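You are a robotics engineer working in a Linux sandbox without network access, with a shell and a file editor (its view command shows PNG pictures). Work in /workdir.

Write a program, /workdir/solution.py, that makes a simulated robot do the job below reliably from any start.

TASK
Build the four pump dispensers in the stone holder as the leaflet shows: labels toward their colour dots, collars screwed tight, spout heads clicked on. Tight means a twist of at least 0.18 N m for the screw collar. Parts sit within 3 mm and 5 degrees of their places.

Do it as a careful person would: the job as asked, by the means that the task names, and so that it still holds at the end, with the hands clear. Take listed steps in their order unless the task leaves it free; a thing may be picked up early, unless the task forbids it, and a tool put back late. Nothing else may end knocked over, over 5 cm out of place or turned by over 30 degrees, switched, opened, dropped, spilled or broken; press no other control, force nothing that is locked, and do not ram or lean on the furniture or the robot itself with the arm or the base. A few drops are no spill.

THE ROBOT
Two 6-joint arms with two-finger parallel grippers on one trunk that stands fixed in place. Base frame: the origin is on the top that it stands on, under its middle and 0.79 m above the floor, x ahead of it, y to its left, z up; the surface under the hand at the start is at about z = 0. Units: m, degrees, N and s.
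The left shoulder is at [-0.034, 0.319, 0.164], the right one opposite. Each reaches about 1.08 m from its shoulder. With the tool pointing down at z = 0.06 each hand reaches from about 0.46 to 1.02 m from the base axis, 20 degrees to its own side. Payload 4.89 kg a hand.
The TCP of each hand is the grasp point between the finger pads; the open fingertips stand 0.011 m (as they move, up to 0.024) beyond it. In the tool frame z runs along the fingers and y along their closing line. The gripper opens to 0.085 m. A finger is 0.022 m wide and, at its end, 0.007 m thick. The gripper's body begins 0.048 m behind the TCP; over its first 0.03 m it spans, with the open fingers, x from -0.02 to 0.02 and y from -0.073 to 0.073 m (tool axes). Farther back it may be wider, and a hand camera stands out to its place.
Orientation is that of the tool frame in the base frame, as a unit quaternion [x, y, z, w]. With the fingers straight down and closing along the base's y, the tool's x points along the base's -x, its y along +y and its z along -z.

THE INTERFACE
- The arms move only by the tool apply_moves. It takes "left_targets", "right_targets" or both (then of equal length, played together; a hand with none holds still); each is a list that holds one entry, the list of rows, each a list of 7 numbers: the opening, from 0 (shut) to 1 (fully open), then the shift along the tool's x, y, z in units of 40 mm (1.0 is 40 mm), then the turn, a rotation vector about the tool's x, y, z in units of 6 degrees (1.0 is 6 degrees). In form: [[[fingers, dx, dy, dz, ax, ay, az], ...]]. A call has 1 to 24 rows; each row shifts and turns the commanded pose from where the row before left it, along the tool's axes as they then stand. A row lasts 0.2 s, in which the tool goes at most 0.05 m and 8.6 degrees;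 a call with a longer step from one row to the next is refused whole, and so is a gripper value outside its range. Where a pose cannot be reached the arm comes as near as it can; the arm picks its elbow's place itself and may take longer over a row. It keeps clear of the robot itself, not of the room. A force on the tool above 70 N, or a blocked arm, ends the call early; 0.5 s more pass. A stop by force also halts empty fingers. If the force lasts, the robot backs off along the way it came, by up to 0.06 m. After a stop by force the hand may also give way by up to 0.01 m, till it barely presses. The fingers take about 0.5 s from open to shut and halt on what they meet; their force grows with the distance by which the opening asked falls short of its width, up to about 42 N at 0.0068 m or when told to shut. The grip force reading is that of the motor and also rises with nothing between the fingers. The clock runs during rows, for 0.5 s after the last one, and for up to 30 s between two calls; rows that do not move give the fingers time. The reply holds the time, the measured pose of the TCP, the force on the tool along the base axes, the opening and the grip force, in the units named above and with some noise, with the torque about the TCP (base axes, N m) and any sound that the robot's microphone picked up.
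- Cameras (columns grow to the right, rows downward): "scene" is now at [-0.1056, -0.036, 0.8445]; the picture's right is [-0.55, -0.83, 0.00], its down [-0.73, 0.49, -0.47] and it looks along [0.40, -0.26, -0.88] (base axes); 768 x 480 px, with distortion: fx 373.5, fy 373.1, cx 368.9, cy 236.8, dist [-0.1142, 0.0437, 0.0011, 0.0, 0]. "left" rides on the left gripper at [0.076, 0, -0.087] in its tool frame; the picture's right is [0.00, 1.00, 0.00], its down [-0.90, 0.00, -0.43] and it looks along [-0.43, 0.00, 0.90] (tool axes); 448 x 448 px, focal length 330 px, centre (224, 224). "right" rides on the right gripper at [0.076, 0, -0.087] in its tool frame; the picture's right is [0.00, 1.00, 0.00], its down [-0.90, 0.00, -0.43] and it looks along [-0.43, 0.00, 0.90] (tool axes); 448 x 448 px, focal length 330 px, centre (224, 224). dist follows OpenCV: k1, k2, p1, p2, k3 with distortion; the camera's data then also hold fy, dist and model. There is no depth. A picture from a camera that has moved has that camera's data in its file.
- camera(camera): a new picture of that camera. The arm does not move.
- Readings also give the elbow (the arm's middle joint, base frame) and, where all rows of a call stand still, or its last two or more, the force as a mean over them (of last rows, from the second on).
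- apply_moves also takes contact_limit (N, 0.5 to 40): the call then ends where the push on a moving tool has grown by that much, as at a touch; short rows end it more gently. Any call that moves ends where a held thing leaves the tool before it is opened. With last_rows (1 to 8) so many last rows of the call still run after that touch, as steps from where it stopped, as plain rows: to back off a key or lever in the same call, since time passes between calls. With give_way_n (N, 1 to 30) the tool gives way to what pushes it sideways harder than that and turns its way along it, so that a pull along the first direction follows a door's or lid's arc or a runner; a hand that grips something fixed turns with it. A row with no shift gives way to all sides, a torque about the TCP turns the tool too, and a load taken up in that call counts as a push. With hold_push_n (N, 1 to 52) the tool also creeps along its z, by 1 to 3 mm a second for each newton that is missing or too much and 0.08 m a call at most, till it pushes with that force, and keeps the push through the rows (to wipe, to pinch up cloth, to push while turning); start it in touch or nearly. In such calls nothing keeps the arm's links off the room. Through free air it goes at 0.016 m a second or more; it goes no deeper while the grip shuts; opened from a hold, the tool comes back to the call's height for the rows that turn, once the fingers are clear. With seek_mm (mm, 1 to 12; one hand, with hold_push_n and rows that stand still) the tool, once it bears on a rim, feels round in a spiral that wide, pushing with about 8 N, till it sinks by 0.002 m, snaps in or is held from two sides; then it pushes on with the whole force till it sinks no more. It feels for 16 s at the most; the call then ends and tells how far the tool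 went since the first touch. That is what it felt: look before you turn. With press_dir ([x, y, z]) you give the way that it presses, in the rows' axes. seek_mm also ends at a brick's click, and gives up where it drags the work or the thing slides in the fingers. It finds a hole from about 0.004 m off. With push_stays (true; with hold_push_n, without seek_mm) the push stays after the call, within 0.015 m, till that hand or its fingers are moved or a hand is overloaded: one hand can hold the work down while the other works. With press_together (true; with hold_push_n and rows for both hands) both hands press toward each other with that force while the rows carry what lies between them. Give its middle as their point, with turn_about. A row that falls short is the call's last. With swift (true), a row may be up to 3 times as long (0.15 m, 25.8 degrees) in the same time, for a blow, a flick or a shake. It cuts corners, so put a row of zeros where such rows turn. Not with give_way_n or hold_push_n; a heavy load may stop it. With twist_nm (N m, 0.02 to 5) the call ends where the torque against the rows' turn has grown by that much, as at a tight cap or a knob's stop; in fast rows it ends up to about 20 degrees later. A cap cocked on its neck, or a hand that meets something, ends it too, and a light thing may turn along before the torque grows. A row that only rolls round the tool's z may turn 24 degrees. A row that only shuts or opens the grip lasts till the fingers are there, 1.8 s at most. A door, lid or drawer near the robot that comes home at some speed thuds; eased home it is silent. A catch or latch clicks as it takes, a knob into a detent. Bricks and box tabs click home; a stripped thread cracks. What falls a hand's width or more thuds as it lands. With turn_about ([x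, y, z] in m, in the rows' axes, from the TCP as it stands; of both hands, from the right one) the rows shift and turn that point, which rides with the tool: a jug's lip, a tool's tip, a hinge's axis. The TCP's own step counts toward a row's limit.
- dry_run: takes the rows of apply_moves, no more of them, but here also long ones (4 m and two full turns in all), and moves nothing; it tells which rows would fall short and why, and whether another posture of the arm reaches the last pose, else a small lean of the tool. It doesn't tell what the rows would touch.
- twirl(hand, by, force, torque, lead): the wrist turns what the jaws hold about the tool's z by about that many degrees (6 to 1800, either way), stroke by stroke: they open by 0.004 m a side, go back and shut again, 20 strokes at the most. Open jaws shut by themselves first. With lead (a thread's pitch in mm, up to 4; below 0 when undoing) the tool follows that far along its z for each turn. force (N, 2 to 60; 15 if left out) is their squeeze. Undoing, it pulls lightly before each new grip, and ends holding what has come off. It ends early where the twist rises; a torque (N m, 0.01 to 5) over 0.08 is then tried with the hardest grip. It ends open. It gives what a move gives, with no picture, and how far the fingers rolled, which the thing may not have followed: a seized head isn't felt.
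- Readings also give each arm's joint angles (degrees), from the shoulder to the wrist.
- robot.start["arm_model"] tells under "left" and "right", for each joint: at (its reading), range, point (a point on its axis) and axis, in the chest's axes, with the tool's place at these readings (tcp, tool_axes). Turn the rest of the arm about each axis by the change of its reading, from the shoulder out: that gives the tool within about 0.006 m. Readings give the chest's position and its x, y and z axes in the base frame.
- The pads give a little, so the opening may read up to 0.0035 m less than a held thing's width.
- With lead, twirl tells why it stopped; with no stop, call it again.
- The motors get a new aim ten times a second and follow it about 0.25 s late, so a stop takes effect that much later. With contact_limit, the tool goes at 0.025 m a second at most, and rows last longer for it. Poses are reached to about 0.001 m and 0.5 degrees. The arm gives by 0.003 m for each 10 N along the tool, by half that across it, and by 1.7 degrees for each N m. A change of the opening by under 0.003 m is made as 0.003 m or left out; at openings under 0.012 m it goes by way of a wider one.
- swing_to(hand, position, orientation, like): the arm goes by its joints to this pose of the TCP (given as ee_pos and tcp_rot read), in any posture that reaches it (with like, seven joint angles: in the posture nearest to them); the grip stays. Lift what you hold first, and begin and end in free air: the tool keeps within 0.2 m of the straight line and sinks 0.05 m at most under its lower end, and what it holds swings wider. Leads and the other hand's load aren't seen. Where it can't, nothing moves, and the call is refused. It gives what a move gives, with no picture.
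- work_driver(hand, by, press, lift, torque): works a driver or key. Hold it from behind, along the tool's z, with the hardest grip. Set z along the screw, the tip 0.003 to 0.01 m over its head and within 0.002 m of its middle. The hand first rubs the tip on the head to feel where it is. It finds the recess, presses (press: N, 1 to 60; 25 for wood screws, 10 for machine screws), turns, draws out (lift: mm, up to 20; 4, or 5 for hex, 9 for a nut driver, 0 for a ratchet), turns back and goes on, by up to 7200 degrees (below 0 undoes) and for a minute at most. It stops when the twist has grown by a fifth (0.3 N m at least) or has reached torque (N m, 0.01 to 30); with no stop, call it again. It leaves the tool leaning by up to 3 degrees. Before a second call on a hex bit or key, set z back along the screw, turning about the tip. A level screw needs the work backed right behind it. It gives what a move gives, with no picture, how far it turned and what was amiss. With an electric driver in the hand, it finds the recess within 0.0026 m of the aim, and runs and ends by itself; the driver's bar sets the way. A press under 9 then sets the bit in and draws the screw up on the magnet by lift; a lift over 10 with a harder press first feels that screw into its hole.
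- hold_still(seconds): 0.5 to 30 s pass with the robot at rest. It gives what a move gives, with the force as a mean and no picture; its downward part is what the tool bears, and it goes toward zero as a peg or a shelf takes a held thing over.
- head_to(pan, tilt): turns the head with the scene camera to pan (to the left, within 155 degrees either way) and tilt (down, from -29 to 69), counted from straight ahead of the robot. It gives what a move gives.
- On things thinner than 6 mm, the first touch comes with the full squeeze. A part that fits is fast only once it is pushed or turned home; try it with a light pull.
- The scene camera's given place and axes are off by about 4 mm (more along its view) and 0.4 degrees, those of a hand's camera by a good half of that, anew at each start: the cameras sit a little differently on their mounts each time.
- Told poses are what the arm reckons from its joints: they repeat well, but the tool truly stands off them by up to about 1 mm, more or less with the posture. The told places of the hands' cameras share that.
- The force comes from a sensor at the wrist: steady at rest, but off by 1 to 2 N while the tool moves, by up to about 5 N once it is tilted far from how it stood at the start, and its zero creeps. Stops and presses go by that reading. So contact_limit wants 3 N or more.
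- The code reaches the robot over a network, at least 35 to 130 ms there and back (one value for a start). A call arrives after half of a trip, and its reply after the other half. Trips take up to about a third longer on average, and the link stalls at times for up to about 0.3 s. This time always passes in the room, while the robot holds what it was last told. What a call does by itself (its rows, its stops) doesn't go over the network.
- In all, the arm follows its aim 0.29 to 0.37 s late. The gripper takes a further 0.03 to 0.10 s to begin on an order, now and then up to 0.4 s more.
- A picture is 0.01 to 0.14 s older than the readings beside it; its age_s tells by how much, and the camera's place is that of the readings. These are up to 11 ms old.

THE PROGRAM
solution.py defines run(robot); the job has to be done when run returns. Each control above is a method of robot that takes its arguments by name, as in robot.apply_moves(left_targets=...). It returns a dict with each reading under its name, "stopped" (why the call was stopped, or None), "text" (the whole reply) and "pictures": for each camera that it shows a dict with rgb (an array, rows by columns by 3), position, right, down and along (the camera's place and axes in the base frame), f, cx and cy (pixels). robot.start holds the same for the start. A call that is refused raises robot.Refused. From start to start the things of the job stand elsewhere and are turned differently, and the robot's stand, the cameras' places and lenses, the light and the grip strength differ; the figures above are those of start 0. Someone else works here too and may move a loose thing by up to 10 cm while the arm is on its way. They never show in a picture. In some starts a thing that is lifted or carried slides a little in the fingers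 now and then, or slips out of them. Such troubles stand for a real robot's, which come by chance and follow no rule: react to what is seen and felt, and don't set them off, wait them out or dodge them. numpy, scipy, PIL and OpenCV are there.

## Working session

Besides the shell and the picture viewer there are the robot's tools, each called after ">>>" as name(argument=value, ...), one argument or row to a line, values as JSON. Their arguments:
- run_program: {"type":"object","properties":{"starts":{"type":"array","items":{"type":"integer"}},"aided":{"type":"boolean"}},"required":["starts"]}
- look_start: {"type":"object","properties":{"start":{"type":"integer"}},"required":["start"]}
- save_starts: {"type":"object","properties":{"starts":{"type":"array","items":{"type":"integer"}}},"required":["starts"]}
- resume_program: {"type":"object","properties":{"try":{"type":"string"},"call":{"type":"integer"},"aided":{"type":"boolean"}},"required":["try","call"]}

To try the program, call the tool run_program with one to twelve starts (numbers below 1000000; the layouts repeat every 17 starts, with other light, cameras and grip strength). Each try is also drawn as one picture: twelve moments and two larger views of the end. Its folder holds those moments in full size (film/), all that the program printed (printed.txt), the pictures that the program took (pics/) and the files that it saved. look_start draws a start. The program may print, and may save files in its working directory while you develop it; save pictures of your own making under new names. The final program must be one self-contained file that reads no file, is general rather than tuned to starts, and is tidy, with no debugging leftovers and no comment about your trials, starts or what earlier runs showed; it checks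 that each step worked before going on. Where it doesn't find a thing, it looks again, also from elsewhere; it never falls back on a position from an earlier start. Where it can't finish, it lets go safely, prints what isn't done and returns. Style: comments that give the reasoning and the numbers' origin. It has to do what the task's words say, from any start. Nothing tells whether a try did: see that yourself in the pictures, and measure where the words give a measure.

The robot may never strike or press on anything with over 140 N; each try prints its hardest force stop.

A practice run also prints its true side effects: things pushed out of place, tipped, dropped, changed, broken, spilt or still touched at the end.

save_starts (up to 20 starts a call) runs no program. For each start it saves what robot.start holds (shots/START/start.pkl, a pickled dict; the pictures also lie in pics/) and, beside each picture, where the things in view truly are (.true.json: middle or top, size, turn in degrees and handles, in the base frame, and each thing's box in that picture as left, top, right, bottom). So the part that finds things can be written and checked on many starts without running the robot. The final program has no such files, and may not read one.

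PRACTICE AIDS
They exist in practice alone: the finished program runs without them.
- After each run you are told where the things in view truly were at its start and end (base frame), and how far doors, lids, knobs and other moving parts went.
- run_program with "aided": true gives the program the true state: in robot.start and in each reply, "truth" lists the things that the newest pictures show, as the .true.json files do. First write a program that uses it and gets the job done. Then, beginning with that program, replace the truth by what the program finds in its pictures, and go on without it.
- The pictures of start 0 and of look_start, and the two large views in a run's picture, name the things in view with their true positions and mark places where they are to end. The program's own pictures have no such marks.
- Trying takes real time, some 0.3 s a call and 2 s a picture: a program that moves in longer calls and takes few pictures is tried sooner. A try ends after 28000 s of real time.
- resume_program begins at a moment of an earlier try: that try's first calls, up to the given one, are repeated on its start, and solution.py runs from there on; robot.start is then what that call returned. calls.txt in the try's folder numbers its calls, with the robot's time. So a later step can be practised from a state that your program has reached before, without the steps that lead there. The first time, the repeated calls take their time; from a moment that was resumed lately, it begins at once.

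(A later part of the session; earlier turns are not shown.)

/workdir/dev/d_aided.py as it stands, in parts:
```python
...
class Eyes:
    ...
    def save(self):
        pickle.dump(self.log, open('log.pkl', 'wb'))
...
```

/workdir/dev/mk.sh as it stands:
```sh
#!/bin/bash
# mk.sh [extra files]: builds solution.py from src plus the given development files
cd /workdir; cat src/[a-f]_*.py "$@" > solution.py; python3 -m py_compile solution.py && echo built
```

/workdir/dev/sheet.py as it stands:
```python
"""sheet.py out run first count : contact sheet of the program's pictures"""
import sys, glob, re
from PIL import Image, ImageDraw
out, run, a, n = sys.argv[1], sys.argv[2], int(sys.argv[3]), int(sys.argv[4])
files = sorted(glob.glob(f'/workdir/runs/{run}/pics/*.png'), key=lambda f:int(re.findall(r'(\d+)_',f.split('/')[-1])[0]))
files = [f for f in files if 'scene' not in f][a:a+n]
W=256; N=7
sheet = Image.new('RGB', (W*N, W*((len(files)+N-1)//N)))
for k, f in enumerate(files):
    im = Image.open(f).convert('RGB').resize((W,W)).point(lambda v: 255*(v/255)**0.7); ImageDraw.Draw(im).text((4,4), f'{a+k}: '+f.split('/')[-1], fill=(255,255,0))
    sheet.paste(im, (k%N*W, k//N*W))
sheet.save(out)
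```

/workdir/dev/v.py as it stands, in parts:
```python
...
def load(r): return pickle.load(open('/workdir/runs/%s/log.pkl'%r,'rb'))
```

>>> run_program(
  starts=[130,131,132,134,135,136,137,138,139,157,141,143],
)

```text
start 130: the program ran to its end; ended at 1064 s after 405 calls; force stops 0; side effects: none; picture: runs/044_start130/film.png
truly, at the start (base frame, m): stone holder middle [0.295, -0.231, 0.016], turned -94.0 degrees; square bottle middle [0.42, -0.021, 0.053], turned -90.0 degrees; square bottle middle [0.339, 0.072, 0.053], turned -176.0 degrees; square bottle middle [0.42, 0.057, 0.053], turned -90.0 degrees; square bottle middle [0.318, -0.017, 0.053], turned -120.0 degrees; dip tube pump middle [0.404, -0.493, 0.06], turned -90.0 degrees; screw collar middle [0.206, -0.435, 0.015], turned -90.0 degrees; spout head middle [0.164, 0.126, 0.01], turned -141.0 degrees; screw collar middle [0.184, -0.379, 0.009], turned 70.0 degrees; spout head middle [0.194, -0.099, 0.01], turned -149.0 degrees; screw collar middle [0.338, -0.435, 0.015], turned -90.0 degrees; spout head middle [0.189, 0.044, 0.016], turned -81.0 degrees; spout head middle [0.207, -0.21, 0.01], turned 7.0 degrees; flip lid middle [0.535, 0.002, 0.179], turned to -0.0 degrees (shut 0.0, open 150.0); bottle cap middle [0.561, -0.124, 0.15], turned -87.0 degrees; lotion bottle middle [0.535, 0.002, 0.087], turned -90.0 degrees
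truly, at the end (base frame, m): stone holder middle [0.295, -0.231, 0.016], turned -94.0 degrees; square bottle middle [0.302, -0.13, 0.057], turned -93.0 degrees; square bottle middle [0.298, -0.197, 0.057], turned -93.0 degrees; square bottle middle [0.292, -0.265, 0.057], turned -94.0 degrees; square bottle middle [0.287, -0.334, 0.057], turned -94.0 degrees; dip tube pump middle [0.288, -0.333, 0.084], turned -55.0 degrees; dip tube pump middle [0.293, -0.265, 0.084], turned -20.0 degrees; screw collar middle [0.292, -0.265, 0.099], turned 173.0 degrees; spout head middle [0.289, -0.197, 0.133], turned -94.0 degrees; screw collar middle [0.287, -0.334, 0.099], turned 73.0 degrees; spout head middle [0.293, -0.129, 0.133], turned -94.0 degrees; screw collar middle [0.298, -0.197, 0.099], turned -6.0 degrees; spout head middle [0.283, -0.265, 0.133], turned -94.0 degrees; screw collar middle [0.302, -0.13, 0.099], turned 173.0 degrees; spout head middle [0.278, -0.332, 0.133], turned -93.0 degrees; spray bottle middle [0.6, 0.5, 0.135], turned -75.0 degrees
truly, parts that move: flip lid turns from 0 (shut) to 150 (open) degrees: -0 at the start, -0 to -0 on the way, -0 at the end; spray bottle trigger turns from 0 (shut) to 20 (open) degrees: -0 at the start, -0 to -0 on the way, -0 at the end
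All four dispensers are built.

start 131: the program ran to its end; ended at 1164 s after 433 calls; force stops 0; side effects: none; picture: runs/044_start131/film.png
truly, at the start (base frame, m): stone holder middle [0.272, -0.199, 0.016], turned -3.0 degrees; square bottle middle [0.43, 0.082, 0.053], turned -90.0 degrees; square bottle middle [0.353, 0.16, 0.053], turned -90.0 degrees; square bottle middle [0.43, 0.16, 0.053], turned -90.0 degrees; square bottle middle [0.353, 0.082, 0.053], turned -90.0 degrees; dip tube pump middle [0.272, -0.393, 0.06], turned -90.0 degrees; dip tube pump middle [0.338, -0.393, 0.06], turned -90.0 degrees; dip tube pump middle [0.404, -0.393, 0.06], turned -90.0 degrees; spout head middle [0.22, 0.114, 0.016], turned 112.0 degrees; screw collar middle [0.272, -0.335, 0.015], turned -90.0 degrees; spout head middle [0.283, 0.053, 0.016], turned 0.0 degrees; screw collar middle [0.417, -0.463, 0.009], turned 168.0 degrees; spout head middle [0.174, 0.21, 0.01], turned 64.0 degrees; screw collar middle [0.404, -0.335, 0.015], turned -90.0 degrees; spout head middle [0.199, -0.109, 0.01], turned -54.0 degrees; bottle cap middle [0.561, -0.024, 0.15], turned -87.0 degrees
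truly, at the end (base frame, m): stone holder middle [0.272, -0.199, 0.016], turned -3.0 degrees; square bottle middle [0.17, -0.193, 0.057], turned -6.0 degrees; square bottle middle [0.238, -0.198, 0.057], turned -5.0 degrees; square bottle middle [0.306, -0.202, 0.057], turned -3.0 degrees; square bottle middle [0.374, -0.206, 0.057], turned -4.0 degrees; dip tube pump middle [0.169, -0.194, 0.084], turned -53.0 degrees; dip tube pump middle [0.237, -0.197, 0.084], turned 14.0 degrees; screw collar middle [0.17, -0.193, 0.099], turned -49.0 degrees; spout head middle [0.305, -0.212, 0.133], turned -3.0 degrees; screw collar middle [0.238, -0.198, 0.099], turned -96.0 degrees; spout head middle [0.373, -0.216, 0.133], turned -3.0 degrees; screw collar middle [0.374, -0.206, 0.099], turned -140.0 degrees; spout head middle [0.169, -0.204, 0.133], turned -3.0 degrees; screw collar middle [0.306, -0.202, 0.099], turned -17.0 degrees; spout head middle [0.237, -0.207, 0.133], turned -3.0 degrees; flip lid middle [0.535, 0.102, 0.179], turned to -0.0 degrees (shut 0.0, open 150.0)
truly, parts that move: flip lid turns from 0 (shut) to 150 (open) degrees: -0 at the start, -0 to -0 on the way, -0 at the end
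All four dispensers are built.

start 132: the program ran to its end; ended at 1136 s after 401 calls; force stops 0; side effects: none; picture: runs/044_start132/film.png
truly, at the start (base frame, m): stone holder middle [0.304, -0.186, 0.016], turned -153.0 degrees; square bottle middle [0.42, 0.029, 0.053], turned -90.0 degrees; square bottle middle [0.343, 0.107, 0.053], turned -90.0 degrees; square bottle middle [0.42, 0.107, 0.053], turned -90.0 degrees; square bottle middle [0.343, 0.029, 0.053], turned -90.0 degrees; dip tube pump middle [0.338, -0.443, 0.06], turned -90.0 degrees; dip tube pump middle [0.404, -0.443, 0.06], turned -90.0 degrees; spout head middle [0.238, 0.094, 0.016], turned -3.0 degrees; screw collar middle [0.272, -0.385, 0.015], turned -90.0 degrees; spout head middle [0.259, 0.02, 0.016], turned 8.0 degrees; screw collar middle [0.385, -0.526, 0.009], turned -27.0 degrees; spout head middle [0.209, 0.174, 0.01], turned 137.0 degrees; screw collar middle [0.34, -0.373, 0.015], turned -81.0 degrees; spout head middle [0.192, 0.04, 0.016], turned -66.0 degrees; bottle cap middle [0.561, -0.074, 0.15], turned -87.0 degrees; flip lid middle [0.535, 0.052, 0.179], turned to -0.0 degrees (shut 0.0, open 150.0)
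truly, at the end (base frame, m): stone holder middle [0.304, -0.186, 0.016], turned -153.0 degrees; square bottle middle [0.395, -0.14, 0.057], turned -155.0 degrees; square bottle middle [0.335, -0.172, 0.057], turned -153.0 degrees; square bottle middle [0.274, -0.202, 0.057], turned -152.0 degrees; square bottle middle [0.214, -0.232, 0.057], turned -154.0 degrees; dip tube pump middle [0.214, -0.233, 0.084], turned -52.0 degrees; screw collar middle [0.214, -0.232, 0.099], turned -82.0 degrees; spout head middle [0.331, -0.164, 0.133], turned -153.0 degrees; screw collar middle [0.274, -0.202, 0.099], turned -126.0 degrees; spout head middle [0.209, -0.224, 0.133], turned -153.0 degrees; screw collar middle [0.395, -0.14, 0.099], turned 29.0 degrees; spout head middle [0.39, -0.132, 0.133], turned -153.0 degrees; screw collar middle [0.335, -0.172, 0.099], turned -36.0 degrees; spout head middle [0.27, -0.193, 0.133], turned -153.0 degrees; spray bottle trigger middle [0.591, 0.585, 0.225], turned to -0.0 degrees (shut 0.0, open 20.0); nail brush middle [0.4, 0.22, 0.017], turned -20.0 degrees
truly, parts that move: flip lid turns from 0 (shut) to 150 (open) degrees: -0 at the start, -0 to -0 on the way, -0 at the end; spray bottle trigger turns from 0 (shut) to 20 (open) degrees: -0 at the start, -0 to -0 on the way, -0 at the end
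All four dispensers are built.

start 134: the program ran to its end; ended at 1209 s after 434 calls; force stops 0; side effects: none; picture: runs/044_start134/film.png
truly, at the start (base frame, m): stone holder middle [0.332, -0.159, 0.016], turned 7.0 degrees; square bottle middle [0.42, -0.021, 0.053], turned -90.0 degrees; square bottle middle [0.343, 0.057, 0.053], turned -90.0 degrees; square bottle middle [0.42, 0.057, 0.053], turned -90.0 degrees; square bottle middle [0.343, -0.021, 0.053], turned -90.0 degrees; dip tube pump middle [0.404, -0.493, 0.06], turned -90.0 degrees; spout head middle [0.313, 0.12, 0.01], turned 135.0 degrees; spout head middle [0.197, -0.303, 0.01], turned -66.0 degrees; screw collar middle [0.416, -0.585, 0.009], turned 178.0 degrees; spout head middle [0.187, 0.051, 0.016], turned -157.0 degrees; screw collar middle [0.404, -0.435, 0.015], turned -90.0 degrees; spout head middle [0.27, -0.018, 0.016], turned -120.0 degrees; flip lid middle [0.535, 0.002, 0.179], turned to -0.0 degrees (shut 0.0, open 150.0); bottle cap middle [0.561, -0.124, 0.15], turned -87.0 degrees; lotion bottle middle [0.535, 0.002, 0.087], turned -90.0 degrees; bottle cap middle [0.559, -0.243, 0.185], turned -88.0 degrees
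truly, at the end (base frame, m): stone holder middle [0.332, -0.159, 0.016], turned 7.0 degrees; square bottle middle [0.231, -0.17, 0.057], turned 8.0 degrees; square bottle middle [0.299, -0.162, 0.057], turned 8.0 degrees; square bottle middle [0.366, -0.155, 0.057], turned 6.0 degrees; square bottle middle [0.433, -0.148, 0.057], turned 7.0 degrees; dip tube pump middle [0.23, -0.171, 0.084], turned -12.0 degrees; dip tube pump middle [0.299, -0.163, 0.084], turned -2.0 degrees; screw collar middle [0.231, -0.17, 0.099], turned 146.0 degrees; spout head middle [0.434, -0.158, 0.133], turned 6.0 degrees; screw collar middle [0.299, -0.162, 0.099], turned -66.0 degrees; spout head middle [0.367, -0.166, 0.133], turned 7.0 degrees; screw collar middle [0.433, -0.148, 0.099], turned -116.0 degrees; spout head middle [0.3, -0.172, 0.133], turned 7.0 degrees; screw collar middle [0.366, -0.155, 0.099], turned -15.0 degrees; spout head middle [0.231, -0.181, 0.133], turned 7.0 degrees; spray bottle middle [0.6, 0.5, 0.135], turned -75.0 degrees
truly, parts that move: flip lid turns from 0 (shut) to 150 (open) degrees: -0 at the start, -0 to -0 on the way, -0 at the end; spray bottle trigger turns from 0 (shut) to 20 (open) degrees: -0 at the start, -0 to -0 on the way, -0 at the end
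Trouble: a head is not where it was.
All four dispensers are built.

start 135: the program ran to its end; ended at 1094 s after 405 calls; force stops 0; side effects: none; picture: runs/044_start135/film.png
truly, at the start (base frame, m): stone holder middle [0.297, -0.242, 0.016], turned -17.0 degrees; square bottle middle [0.42, -0.021, 0.053], turned -90.0 degrees; square bottle middle [0.343, 0.057, 0.053], turned -90.0 degrees; square bottle middle [0.435, 0.065, 0.053], turned 111.0 degrees; square bottle middle [0.343, -0.021, 0.053], turned -90.0 degrees; dip tube pump middle [0.272, -0.493, 0.06], turned -90.0 degrees; dip tube pump middle [0.338, -0.493, 0.06], turned -90.0 degrees; dip tube pump middle [0.404, -0.493, 0.06], turned -90.0 degrees; spout head middle [0.239, 0.078, 0.016], turned -156.0 degrees; screw collar middle [0.281, -0.419, 0.015], turned 158.0 degrees; spout head middle [0.194, -0.105, 0.01], turned 21.0 degrees; screw collar middle [0.314, -0.581, 0.009], turned -143.0 degrees; spout head middle [0.18, 0.117, 0.01], turned -59.0 degrees; screw collar middle [0.382, -0.576, 0.009], turned 137.0 degrees; spout head middle [0.204, -0.03, 0.016], turned 131.0 degrees; flip lid middle [0.535, 0.002, 0.179], turned to -0.0 degrees (shut 0.0, open 150.0)
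truly, at the end (base frame, m): stone holder middle [0.297, -0.242, 0.016], turned -17.0 degrees; square bottle middle [0.2, -0.212, 0.057], turned -15.0 degrees; square bottle middle [0.265, -0.233, 0.057], turned -16.0 degrees; square bottle middle [0.33, -0.253, 0.057], turned -16.0 degrees; square bottle middle [0.395, -0.272, 0.057], turned -15.0 degrees; dip tube pump middle [0.199, -0.212, 0.084], turned -16.0 degrees; dip tube pump middle [0.265, -0.232, 0.084], turned -15.0 degrees; screw collar middle [0.2, -0.212, 0.099], turned -153.0 degrees; spout head middle [0.196, -0.222, 0.133], turned -16.0 degrees; screw collar middle [0.265, -0.233, 0.099], turned 136.0 degrees; spout head middle [0.392, -0.281, 0.133], turned -17.0 degrees; screw collar middle [0.395, -0.272, 0.099], turned -81.0 degrees; spout head middle [0.262, -0.242, 0.133], turned -17.0 degrees; screw collar middle [0.33, -0.253, 0.099], turned 178.0 degrees; spout head middle [0.326, -0.261, 0.133], turned -17.0 degrees; spray bottle middle [0.6, 0.5, 0.135], turned -75.0 degrees
truly, parts that move: flip lid turns from 0 (shut) to 150 (open) degrees: -0 at the start, -0 to -0 on the way, -0 at the end
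All four dispensers are built.

start 136: the program ran to its end; ended at 1202 s after 409 calls; force stops 1, the hardest at 70 N; side effects: none; picture: runs/044_start136/film.png
truly, at the start (base frame, m): stone holder middle [0.336, -0.215, 0.016], turned -12.0 degrees; square bottle middle [0.43, -0.005, 0.053], turned -88.0 degrees; square bottle middle [0.35, 0.07, 0.053], turned -88.0 degrees; square bottle middle [0.427, 0.073, 0.053], turned -88.0 degrees; square bottle middle [0.316, -0.009, 0.053], turned -108.0 degrees; dip tube pump middle [0.404, -0.493, 0.06], turned -90.0 degrees; screw collar middle [0.242, -0.429, 0.015], turned -5.0 degrees; spout head middle [0.291, 0.115, 0.01], turned -21.0 degrees; spout head middle [0.209, -0.102, 0.01], turned -140.0 degrees; spout head middle [0.197, 0.066, 0.016], turned 157.0 degrees; screw collar middle [0.404, -0.435, 0.015], turned -90.0 degrees; spout head middle [0.248, -0.002, 0.016], turned -122.0 degrees; flip lid middle [0.535, 0.002, 0.179], turned to -0.0 degrees (shut 0.0, open 150.0); bottle cap middle [0.561, -0.124, 0.15], turned -87.0 degrees; lotion bottle middle [0.535, 0.002, 0.087], turned -90.0 degrees; bottle cap middle [0.559, -0.243, 0.185], turned -88.0 degrees
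truly, at the end (base frame, m): stone holder middle [0.336, -0.215, 0.016], turned -12.0 degrees; square bottle middle [0.237, -0.192, 0.057], turned -14.0 degrees; square bottle middle [0.303, -0.207, 0.057], turned -13.0 degrees; square bottle middle [0.369, -0.222, 0.057], turned -11.0 degrees; square bottle middle [0.436, -0.236, 0.057], turned -15.0 degrees; dip tube pump middle [0.238, -0.193, 0.084], turned -25.0 degrees; dip tube pump middle [0.304, -0.208, 0.084], turned -14.0 degrees; dip tube pump middle [0.435, -0.236, 0.084], turned -27.0 degrees; screw collar middle [0.369, -0.222, 0.099], turned -108.0 degrees; spout head middle [0.433, -0.246, 0.133], turned -12.0 degrees; screw collar middle [0.237, -0.192, 0.099], turned -123.0 degrees; spout head middle [0.236, -0.203, 0.133], turned -13.0 degrees; screw collar middle [0.303, -0.207, 0.099], turned 149.0 degrees; spout head middle [0.368, -0.232, 0.133], turned -12.0 degrees; screw collar middle [0.436, -0.236, 0.099], turned -7.0 degrees; spout head middle [0.302, -0.217, 0.133], turned -12.0 degrees
truly, parts that move: flip lid turns from 0 (shut) to 150 (open) degrees: -0 at the start, -0 to -0 on the way, -0 at the end; spray bottle trigger turns from 0 (shut) to 20 (open) degrees: -0 at the start, -0 to -0 on the way, -0 at the end
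Trouble: the fingers met something beside a collar.
All four dispensers are built.

start 137: the program ran to its end; ended at 1608 s after 620 calls; force stops 0; side effects: none; picture: runs/044_start137/film.png
truly, at the start (base frame, m): stone holder middle [0.297, -0.257, 0.016], turned 177.0 degrees; square bottle middle [0.42, -0.021, 0.053], turned -90.0 degrees; square bottle middle [0.281, 0.054, 0.053], turned -43.0 degrees; square bottle middle [0.42, 0.057, 0.053], turned -90.0 degrees; square bottle middle [0.343, -0.021, 0.053], turned -90.0 degrees; dip tube pump middle [0.206, -0.493, 0.06], turned -90.0 degrees; dip tube pump middle [0.272, -0.493, 0.06], turned -90.0 degrees; dip tube pump middle [0.338, -0.493, 0.06], turned -90.0 degrees; dip tube pump middle [0.404, -0.493, 0.06], turned -90.0 degrees; screw collar middle [0.198, -0.44, 0.015], turned -5.0 degrees; spout head middle [0.185, 0.105, 0.01], turned -17.0 degrees; screw collar middle [0.259, -0.431, 0.015], turned -123.0 degrees; spout head middle [0.221, -0.159, 0.01], turned 101.0 degrees; screw collar middle [0.405, -0.583, 0.009], turned 162.0 degrees; spout head middle [0.2, 0.034, 0.016], turned -86.0 degrees; screw collar middle [0.404, -0.435, 0.015], turned -90.0 degrees
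truly, at the end (base frame, m): stone holder middle [0.297, -0.257, 0.016], turned 177.0 degrees; square bottle middle [0.399, -0.263, 0.057], turned 177.0 degrees; square bottle middle [0.331, -0.26, 0.057], turned 177.0 degrees; square bottle middle [0.263, -0.256, 0.057], turned 176.0 degrees; square bottle middle [0.196, -0.252, 0.057], turned 177.0 degrees; dip tube pump middle [0.197, -0.253, 0.084], turned -15.0 degrees; dip tube pump middle [0.264, -0.255, 0.084], turned -24.0 degrees; dip tube pump middle [0.331, -0.26, 0.084], turned -54.0 degrees; screw collar middle [0.196, -0.252, 0.099], turned -97.0 degrees; spout head middle [0.331, -0.25, 0.133], turned 177.0 degrees; screw collar middle [0.263, -0.256, 0.099], turned 118.0 degrees; spout head middle [0.197, -0.243, 0.132], turned 177.0 degrees; screw collar middle [0.399, -0.263, 0.099], turned -153.0 degrees; spout head middle [0.265, -0.245, 0.133], turned 177.0 degrees; screw collar middle [0.331, -0.26, 0.099], turned -30.0 degrees; spout head middle [0.399, -0.253, 0.133], turned 177.0 degrees
Trouble: a collar slipped out of the fingers.
Trouble: a head slipped out of the fingers.
Trouble: a head slipped out of the fingers.
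Trouble: a head slipped out of the fingers.
All four dispensers are built.

start 138: the program ran to its end; ended at 1261 s after 429 calls; force stops 0; side effects: none; picture: runs/044_start138/film.png
truly, at the start (base frame, m): stone holder middle [0.275, -0.221, 0.016], turned -175.0 degrees; square bottle middle [0.42, -0.021, 0.053], turned -90.0 degrees; square bottle middle [0.282, 0.123, 0.047], turned -180.0 degrees; square bottle middle [0.42, 0.057, 0.053], turned -90.0 degrees; square bottle middle [0.343, -0.021, 0.053], turned -90.0 degrees; dip tube pump middle [0.206, -0.493, 0.06], turned -90.0 degrees; dip tube pump middle [0.272, -0.493, 0.06], turned -90.0 degrees; dip tube pump middle [0.338, -0.493, 0.06], turned -90.0 degrees; dip tube pump middle [0.404, -0.493, 0.06], turned -90.0 degrees; screw collar middle [0.206, -0.435, 0.015], turned -90.0 degrees; spout head middle [0.2, 0.108, 0.01], turned -45.0 degrees; screw collar middle [0.289, -0.436, 0.015], turned -164.0 degrees; spout head middle [0.262, 0.004, 0.016], turned -88.0 degrees; screw collar middle [0.352, -0.574, 0.009], turned -79.0 degrees; spout head middle [0.177, 0.032, 0.016], turned -73.0 degrees; screw collar middle [0.404, -0.435, 0.015], turned -90.0 degrees
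truly, at the end (base frame, m): stone holder middle [0.275, -0.221, 0.016], turned -175.0 degrees; square bottle middle [0.377, -0.213, 0.057], turned -174.0 degrees; square bottle middle [0.309, -0.219, 0.057], turned -176.0 degrees; square bottle middle [0.241, -0.225, 0.057], turned -175.0 degrees; square bottle middle [0.173, -0.23, 0.057], turned -173.0 degrees; dip tube pump middle [0.172, -0.23, 0.084], turned -16.0 degrees; dip tube pump middle [0.242, -0.224, 0.084], turned -19.0 degrees; screw collar middle [0.173, -0.23, 0.099], turned 155.0 degrees; spout head middle [0.241, -0.214, 0.133], turned -175.0 degrees; screw collar middle [0.241, -0.225, 0.099], turned 151.0 degrees; spout head middle [0.375, -0.202, 0.133], turned -175.0 degrees; screw collar middle [0.377, -0.213, 0.099], turned -25.0 degrees; spout head middle [0.308, -0.21, 0.133], turned -176.0 degrees; screw collar middle [0.309, -0.219, 0.099], turned -27.0 degrees; spout head middle [0.171, -0.22, 0.133], turned -175.0 degrees; spray bottle middle [0.6, 0.5, 0.135], turned -75.0 degrees
Trouble: the fingers did not close on a pump.
All four dispensers are built.

start 139: the program ran to its end; ended at 1090 s after 396 calls; force stops 0; side effects: none; picture: runs/044_start139/film.png
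truly, at the start (base frame, m): stone holder middle [0.29, -0.13, 0.016], turned -90.0 degrees; square bottle middle [0.411, 0.082, 0.053], turned -89.0 degrees; square bottle middle [0.332, 0.158, 0.053], turned -89.0 degrees; square bottle middle [0.409, 0.16, 0.053], turned -89.0 degrees; square bottle middle [0.334, 0.08, 0.053], turned -89.0 degrees; dip tube pump middle [0.272, -0.393, 0.06], turned -90.0 degrees; dip tube pump middle [0.338, -0.393, 0.06], turned -90.0 degrees; dip tube pump middle [0.404, -0.393, 0.06], turned -90.0 degrees; spout head middle [0.254, 0.187, 0.016], turned -142.0 degrees; spout head middle [0.228, 0.054, 0.016], turned 116.0 degrees; screw collar middle [0.365, -0.473, 0.009], turned -104.0 degrees; spout head middle [0.174, 0.192, 0.016], turned -149.0 degrees; screw collar middle [0.435, -0.476, 0.009], turned 96.0 degrees; spout head middle [0.202, -0.14, 0.01], turned 119.0 degrees; bottle cap middle [0.559, -0.143, 0.185], turned -88.0 degrees; leaflet middle [0.57, -0.541, 0.133], turned -91.0 degrees
truly, at the end (base frame, m): stone holder middle [0.29, -0.13, 0.016], turned -90.0 degrees; square bottle middle [0.29, -0.028, 0.057], turned -92.0 degrees; square bottle middle [0.29, -0.096, 0.057], turned -88.0 degrees; square bottle middle [0.29, -0.164, 0.057], turned -90.0 degrees; square bottle middle [0.291, -0.232, 0.057], turned -90.0 degrees; dip tube pump middle [0.289, -0.164, 0.084], turned 17.0 degrees; screw collar middle [0.291, -0.232, 0.099], turned 138.0 degrees; spout head middle [0.28, -0.027, 0.133], turned -90.0 degrees; screw collar middle [0.29, -0.164, 0.099], turned -88.0 degrees; spout head middle [0.28, -0.096, 0.133], turned -90.0 degrees; screw collar middle [0.29, -0.028, 0.099], turned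 -37.0 degrees; spout head middle [0.28, -0.232, 0.133], turned -90.0 degrees; screw collar middle [0.29, -0.096, 0.099], turned 158.0 degrees; spout head middle [0.279, -0.164, 0.133], turned -90.0 degrees; flip lid middle [0.535, 0.102, 0.179], turned to -0.0 degrees (shut 0.0, open 150.0); nail brush middle [0.4, 0.27, 0.017], turned -20.0 degrees
truly, parts that move: flip lid turns from 0 (shut) to 150 (open) degrees: -0 at the start, -0 to -0 on the way, -0 at the end
All four dispensers are built.

start 157: the program ran to its end; ended at 1330 s after 459 calls; force stops 0; side effects: none; picture: runs/044_start157/film.png
truly, at the start (base frame, m): stone holder middle [0.327, -0.336, 0.016], turned 110.0 degrees; square bottle middle [0.42, -0.121, 0.053], turned -90.0 degrees; square bottle middle [0.343, -0.043, 0.053], turned -90.0 degrees; square bottle middle [0.42, -0.043, 0.053], turned -90.0 degrees; square bottle middle [0.324, -0.127, 0.053], turned 54.0 degrees; dip tube pump middle [0.206, -0.593, 0.06], turned -90.0 degrees; screw collar middle [0.225, -0.654, 0.009], turned -74.0 degrees; spout head middle [0.167, 0.014, 0.01], turned -26.0 degrees; spout head middle [0.258, -0.096, 0.016], turned -109.0 degrees; spout head middle [0.318, 0.013, 0.01], turned 85.0 degrees; screw collar middle [0.343, -0.66, 0.009], turned 167.0 degrees; spout head middle [0.201, -0.121, 0.016], turned -90.0 degrees; flip lid middle [0.535, -0.098, 0.179], turned to -0.0 degrees (shut 0.0, open 150.0); lotion bottle middle [0.535, -0.098, 0.087], turned -90.0 degrees; wipes lid middle [0.139, -0.871, 0.055], turned to 163.2 degrees (shut 0.0, open 172.0); wet wipe middle [0.151, -0.795, 0.036], its own corners [[0.091, -0.768, 0.026], [0.212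, -0.783, 0.026], [0.216, -0.747, 0.037], [0.104, -0.757, 0.041]], 47% lying open
truly, at the end (base frame, m): stone holder middle [0.327, -0.336, 0.016], turned 110.0 degrees; square bottle middle [0.362, -0.431, 0.057], turned 110.0 degrees; square bottle middle [0.339, -0.369, 0.057], turned 111.0 degrees; square bottle middle [0.315, -0.304, 0.057], turned 108.0 degrees; square bottle middle [0.292, -0.24, 0.057], turned 110.0 degrees; dip tube pump middle [0.316, -0.305, 0.084], turned 26.0 degrees; dip tube pump middle [0.362, -0.431, 0.084], turned -52.0 degrees; dip tube pump middle [0.338, -0.368, 0.084], turned -50.0 degrees; screw collar middle [0.339, -0.369, 0.099], turned -26.0 degrees; spout head middle [0.348, -0.364, 0.133], turned 110.0 degrees; screw collar middle [0.315, -0.304, 0.099], turned -143.0 degrees; spout head middle [0.301, -0.238, 0.133], turned 111.0 degrees; screw collar middle [0.292, -0.24, 0.099], turned -23.0 degrees; spout head middle [0.372, -0.428, 0.133], turned 110.0 degrees; screw collar middle [0.362, -0.431, 0.099], turned -179.0 degrees; spout head middle [0.325, -0.302, 0.133], turned 110.0 degrees
truly, parts that move: flip lid turns from 0 (shut) to 150 (open) degrees: -0 at the start, -0 to -0 on the way, -0 at the end; wipes lid turns from 0 (shut) to 172 (open) degrees: 163.2 at the start, 163.2 to 163.2 on the way, 163.2 at the end
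Trouble: a bottle's label is not to be seen.
All four dispensers are built.

start 141: the program ran to its end; ended at 1153 s after 403 calls; force stops 0; side effects: none; picture: runs/044_start141/film.png
truly, at the start (base frame, m): stone holder middle [0.285, -0.174, 0.016], turned -8.0 degrees; square bottle middle [0.42, 0.079, 0.053], turned -90.0 degrees; square bottle middle [0.343, 0.157, 0.053], turned -90.0 degrees; square bottle middle [0.42, 0.157, 0.053], turned -90.0 degrees; square bottle middle [0.333, 0.082, 0.053], turned -38.0 degrees; dip tube pump middle [0.206, -0.393, 0.06], turned -90.0 degrees; dip tube pump middle [0.272, -0.393, 0.06], turned -90.0 degrees; dip tube pump middle [0.338, -0.393, 0.06], turned -90.0 degrees; dip tube pump middle [0.404, -0.393, 0.06], turned -90.0 degrees; screw collar middle [0.232, -0.447, 0.009], turned 14.0 degrees; spout head middle [0.289, 0.218, 0.01], turned 118.0 degrees; screw collar middle [0.255, -0.338, 0.015], turned 151.0 degrees; spout head middle [0.191, 0.064, 0.016], turned 23.0 degrees; screw collar middle [0.377, -0.484, 0.009], turned 158.0 degrees; spout head middle [0.288, 0.148, 0.016], turned 39.0 degrees; screw collar middle [0.404, -0.335, 0.015], turned -90.0 degrees
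truly, at the end (base frame, m): stone holder middle [0.285, -0.174, 0.016], turned -8.0 degrees; square bottle middle [0.184, -0.16, 0.057], turned -10.0 degrees; square bottle middle [0.252, -0.169, 0.057], turned -10.0 degrees; square bottle middle [0.319, -0.178, 0.057], turned -8.0 degrees; square bottle middle [0.387, -0.188, 0.057], turned -8.0 degrees; dip tube pump middle [0.184, -0.159, 0.084], turned -61.0 degrees; dip tube pump middle [0.251, -0.169, 0.084], turned 16.0 degrees; screw collar middle [0.184, -0.16, 0.099], turned 73.0 degrees; spout head middle [0.183, -0.169, 0.133], turned -8.0 degrees; screw collar middle [0.252, -0.169, 0.099], turned 149.0 degrees; spout head middle [0.317, -0.188, 0.133], turned -8.0 degrees; screw collar middle [0.387, -0.188, 0.099], turned -164.0 degrees; spout head middle [0.249, -0.179, 0.133], turned -8.0 degrees; screw collar middle [0.319, -0.178, 0.099], turned -7.0 degrees; spout head middle [0.386, -0.198, 0.133], turned -8.0 degrees; flip lid middle [0.535, 0.102, 0.179], turned to -0.0 degrees (shut 0.0, open 150.0)
truly, parts that move: flip lid turns from 0 (shut) to 150 (open) degrees: -0 at the start, -0 to -0 on the way, -0 at the end
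All four dispensers are built.

start 143: the program ran to its end; ended at 1293 s after 445 calls; force stops 0; side effects: none; picture: runs/044_start143/film.png
truly, at the start (base frame, m): stone holder middle [0.299, -0.296, 0.016], turned 178.0 degrees; square bottle middle [0.417, -0.022, 0.053], turned -91.0 degrees; square bottle middle [0.341, 0.057, 0.053], turned -91.0 degrees; square bottle middle [0.418, 0.056, 0.053], turned -91.0 degrees; square bottle middle [0.34, -0.021, 0.053], turned -91.0 degrees; dip tube pump middle [0.206, -0.493, 0.06], turned -90.0 degrees; dip tube pump middle [0.272, -0.493, 0.06], turned -90.0 degrees; dip tube pump middle [0.338, -0.493, 0.06], turned -90.0 degrees; dip tube pump middle [0.404, -0.493, 0.06], turned -90.0 degrees; screw collar middle [0.214, -0.451, 0.015], turned 92.0 degrees; spout head middle [0.264, 0.077, 0.016], turned -25.0 degrees; screw collar middle [0.272, -0.435, 0.015], turned -90.0 degrees; spout head middle [0.206, -0.136, 0.01], turned -47.0 degrees; screw collar middle [0.338, -0.547, 0.009], turned 79.0 degrees; spout head middle [0.197, 0.047, 0.016], turned 163.0 degrees; screw collar middle [0.344, -0.419, 0.015], turned 50.0 degrees
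truly, at the end (base frame, m): stone holder middle [0.299, -0.296, 0.016], turned 178.0 degrees; square bottle middle [0.401, -0.3, 0.057], turned 177.0 degrees; square bottle middle [0.333, -0.298, 0.057], turned 178.0 degrees; square bottle middle [0.266, -0.295, 0.057], turned 178.0 degrees; square bottle middle [0.198, -0.293, 0.057], turned 176.0 degrees; dip tube pump middle [0.197, -0.293, 0.084], turned -145.0 degrees; dip tube pump middle [0.265, -0.295, 0.084], turned -175.0 degrees; screw collar middle [0.198, -0.293, 0.099], turned -25.0 degrees; spout head middle [0.266, -0.285, 0.133], turned 177.0 degrees; screw collar middle [0.266, -0.295, 0.099], turned 145.0 degrees; spout head middle [0.334, -0.288, 0.133], turned 178.0 degrees; screw collar middle [0.401, -0.3, 0.099], turned 154.0 degrees; spout head middle [0.401, -0.291, 0.133], turned 178.0 degrees; screw collar middle [0.333, -0.298, 0.099], turned 30.0 degrees; spout head middle [0.197, -0.283, 0.132], turned 178.0 degrees; spray bottle middle [0.6, 0.5, 0.135], turned -75.0 degrees
All four dispensers are built.
```

```bash
cd /workdir && cat > dev/fronts.py <<'E'
"""fronts.py out run... : for each run the two hand pictures, after the bottles are in, that look most squarely at the holder's front"""
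import sys, glob, json, re, numpy as np
from PIL import Image, ImageDraw
H={0:(.336,-.215,-12),1:(.297,-.257,177),2:(.275,-.221,-175),3:(.29,-.13,-90),4:(.327,-.336,110),5:(.285,-.174,-8),6:(.274,-.235,-92),7:(.299,-.296,178),8:(.333,-.136,-62),9:(.317,-.255,-8),10:(.254,-.209,179),11:(.295,-.231,-94),12:(.272,-.199,-3),13:(.304,-.186,-153),14:(.248,-.248,14),15:(.332,-.159,7),16:(.297,-.242,-17)}
out, runs = sys.argv[1], sys.argv[2:]
W=320; N=6
sheet = Image.new('RGB', (W*N, W*((len(runs)+2)//3)))
for r, run in enumerate(runs):
    x,y,yaw=H[int(run.split('start')[1])%17]; a=np.radians(yaw); ex=np.array([np.cos(a),np.sin(a),0]); front=np.array([np.sin(a),-np.cos(a),0])
    files = sorted(glob.glob(f'/workdir/runs/{run}/pics/*.png'), key=lambda f:int(re.findall(r'(\d+)_',f.split('/')[-1])[0]))
    files = [f for f in files if 'scene' not in f][32:]
    for k,side in enumerate((-1,1)):
        def sc(f):
            d=json.load(open(f[:-3]+'json')); s=[]
            for px in (0.034,0.102):
                v=np.array([x,y,0.057])+side*px*ex+0.022*front-d['position']; u,w=[d['f']*(v@d[n])/(v@d['along']) for n in('right','down')]
                s.append(-(v@front)/np.linalg.norm(v) if abs(u)<205 and -205<w<40 and v@d['along']>0 else -1)
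            return sum(s)
        f=max(files,key=sc)
        im = Image.open(f).convert('RGB').resize((W,W),Image.LANCZOS).point(lambda v: 255*(v/255)**0.7); ImageDraw.Draw(im).text((4,4), run+' '+f.split('/')[-1], fill=(255,255,0))
        sheet.paste(im, ((r%3*2+k)*W, r//3*W))
sheet.save(out)
E
python3 dev/fronts.py tmp/end.png $(ls runs | grep ^044); ls runs/044_start136/pics | grep png | tr '\n' ' '; python3 dev/sheet.py tmp/s.png 044_start136 46 28
```

```text
000_left.png 000_right.png 000_scene.png 010_left.png 012_left.png 014_left.png 017_left.png 019_left.png 022_left.png 024_left.png 027_left.png 031_left.png 037_left.png 041_left.png 050_left.png 052_left.png 056_left.png 062_left.png 066_left.png 074_left.png 077_left.png 080_left.png 086_left.png 090_left.png 098_left.png 100_left.png 104_left.png 109_left.png 113_left.png 121_left.png 126_right.png 130_right.png 135_right.png 139_right.png 147_right.png 149_right.png 152_right.png 158_right.png 161_right.png 169_right.png 171_right.png 174_right.png 179_right.png 182_right.png 190_right.png 192_right.png 195_right.png 200_right.png 203_right.png 211_right.png 213_right.png 216_right.png 220_right.png 224_right.png 231_right.png 237_left.png 240_left.png 245_left.png 249_left.png 256_left.png 258_left.png 261_left.png 266_left.png 269_left.png 275_left.png 280_right.png 283_right.png 290_right.png 294_right.png 300_right.png 303_right.png 309_right.png 311_right.png 325_right.png 336_right.png 349_right.png 362_right.png 366_right.png 372_right.png 375_right.png 378_right.png 385_right.png 387_right.png 390_right.png 395_right.png 399_right.png 402_right.png 408_right.png 410_right.png 413_right.png 418_right.png 421_right.png 425_right.png 432_right.png 435_right.png 438_right.png 442_right.png 445_right.png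 448_right.png 455_right.png 
```

View /workdir/tmp/end.png

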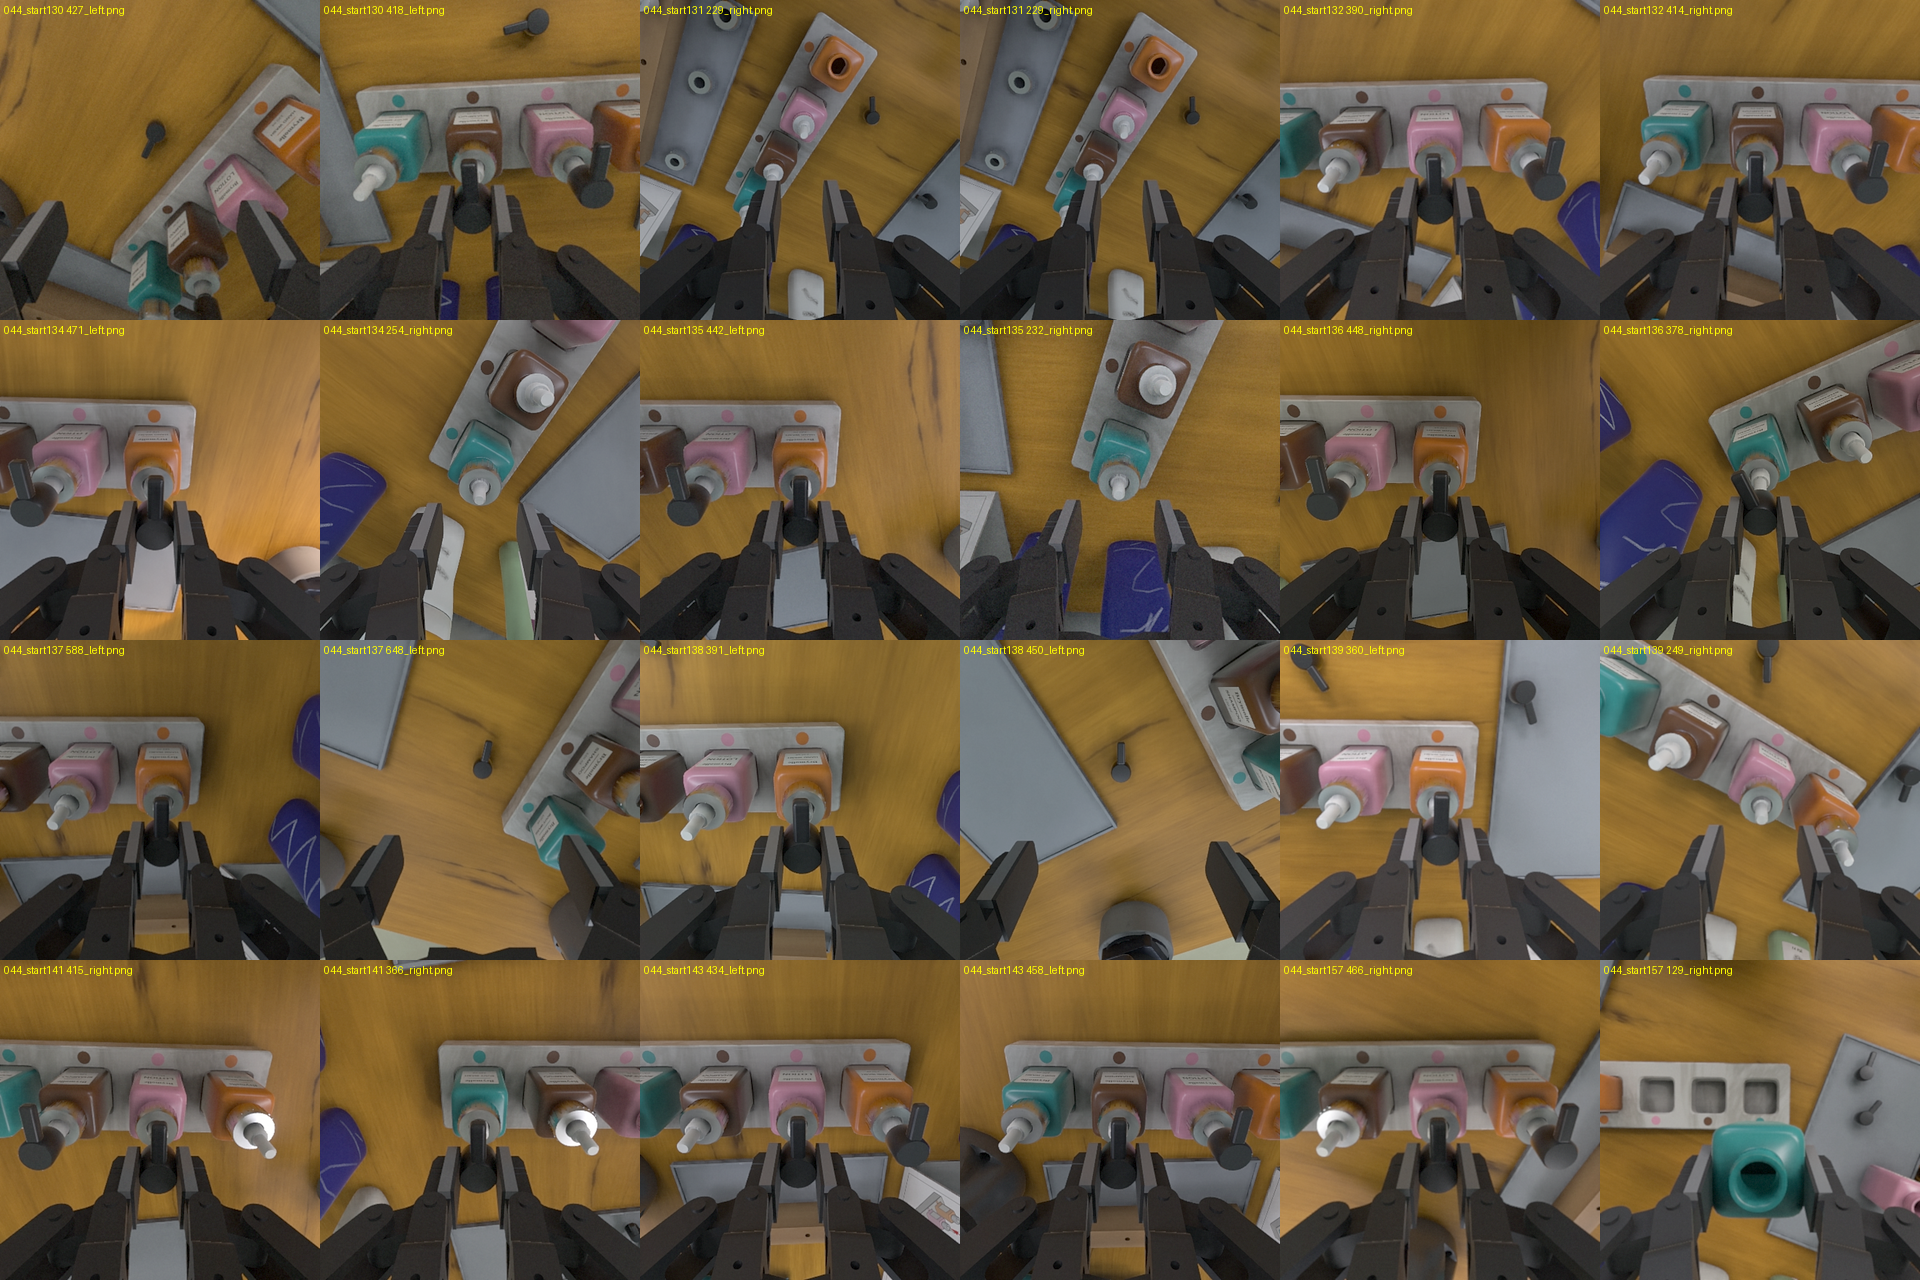

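View /workdir/tmp/s.png

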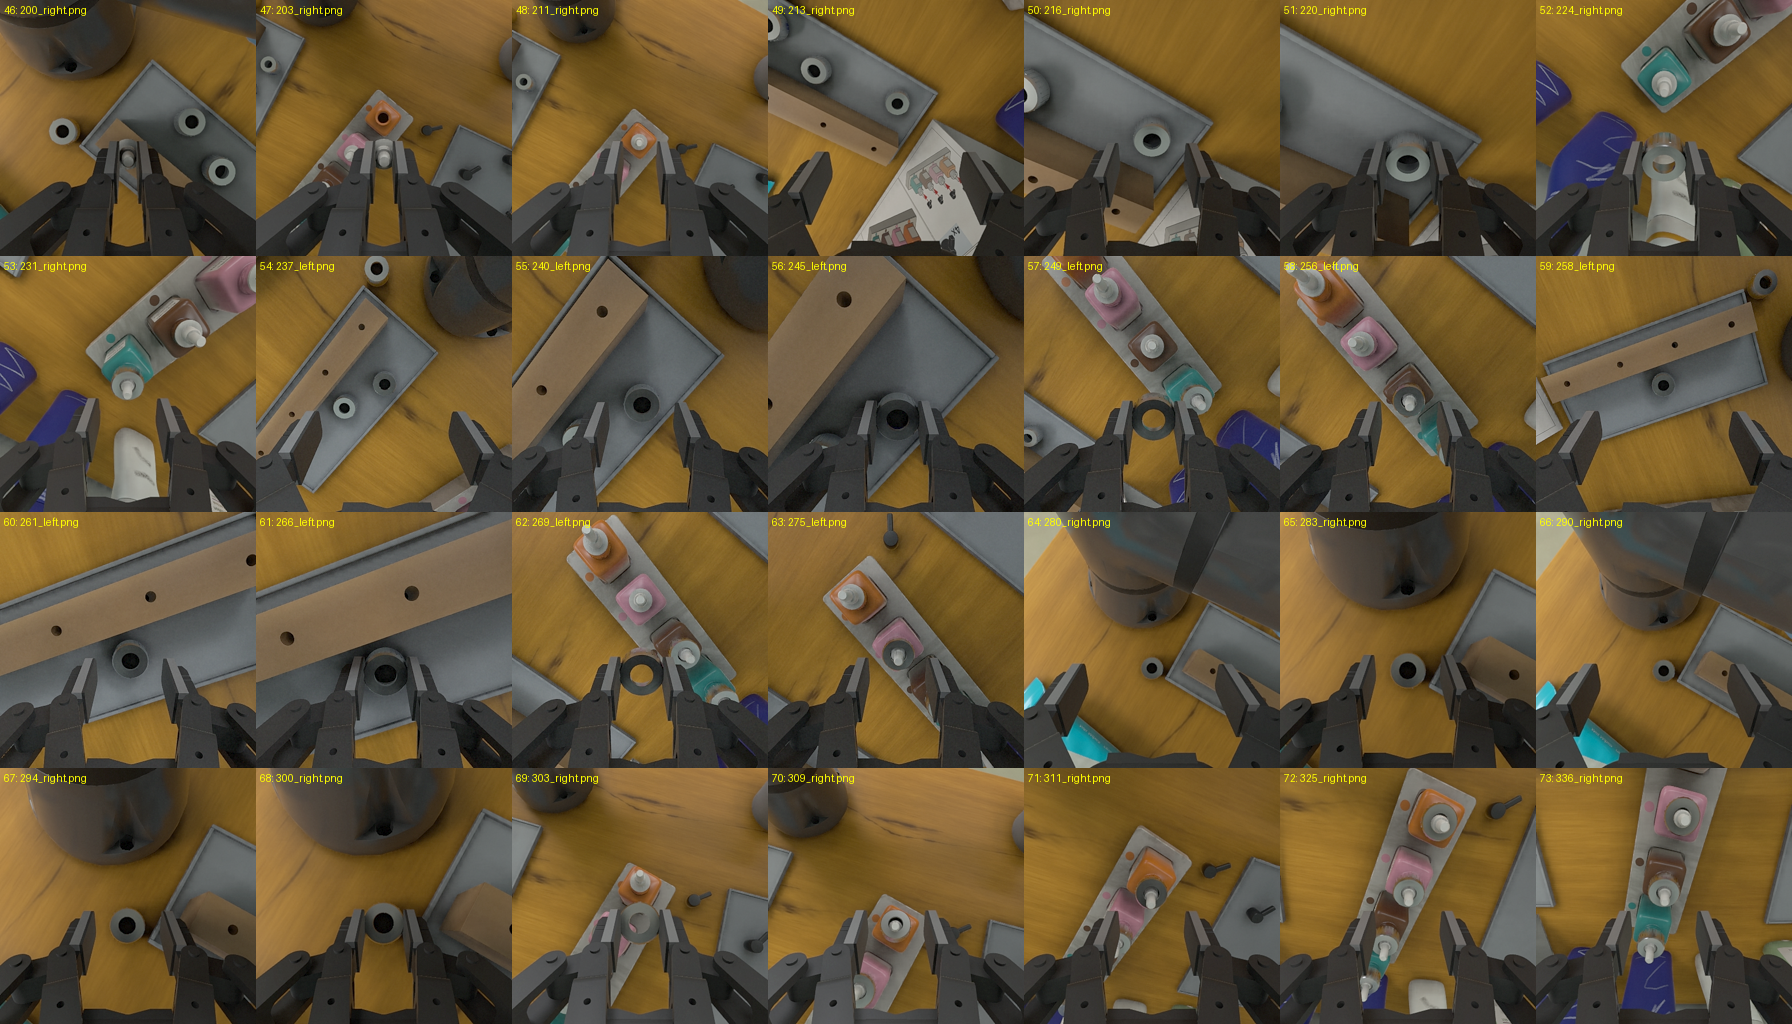

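```bash
cd /workdir && cp solution.py tmp/solution_08d26.py && sed -n 272,304p runs/044_start136/calls.txt | tr '\n' ';'; python3 dev/sheet.py tmp/s.png 044_start138 30 28; python3 dev/sheet.py tmp/s2.png 044_start157 2 28; dev/mk.sh dev/trace.py
```

```text
272 580.9 s camera;273 584.8 s apply_moves;274 586.0 s apply_moves;275 652.5 s twirl;276 687.4 s twirl;277 688.8 s apply_moves;278 690.0 s apply_moves;279 691.9 s apply_moves;280 693.1 s apply_moves;281 694.5 s apply_moves;282 696.5 s apply_moves;283 696.6 s camera;284 700.6 s apply_moves;285 767.1 s twirl;286 792.3 s twirl;287 795.1 s apply_moves;288 796.3 s apply_moves;289 798.2 s apply_moves;290 799.4 s apply_moves;291 800.8 s apply_moves;292 802.6 s apply_moves;293 802.8 s camera;294 806.8 s apply_moves;295 808.0 s apply_moves;296 874.8 s twirl;297 911.5 s twirl;298 913.1 s apply_moves;299 914.3 s apply_moves;300 916.1 s apply_moves;301 917.3 s apply_moves;302 918.7 s apply_moves;303 920.5 s apply_moves;304 920.7 s camera;built
```

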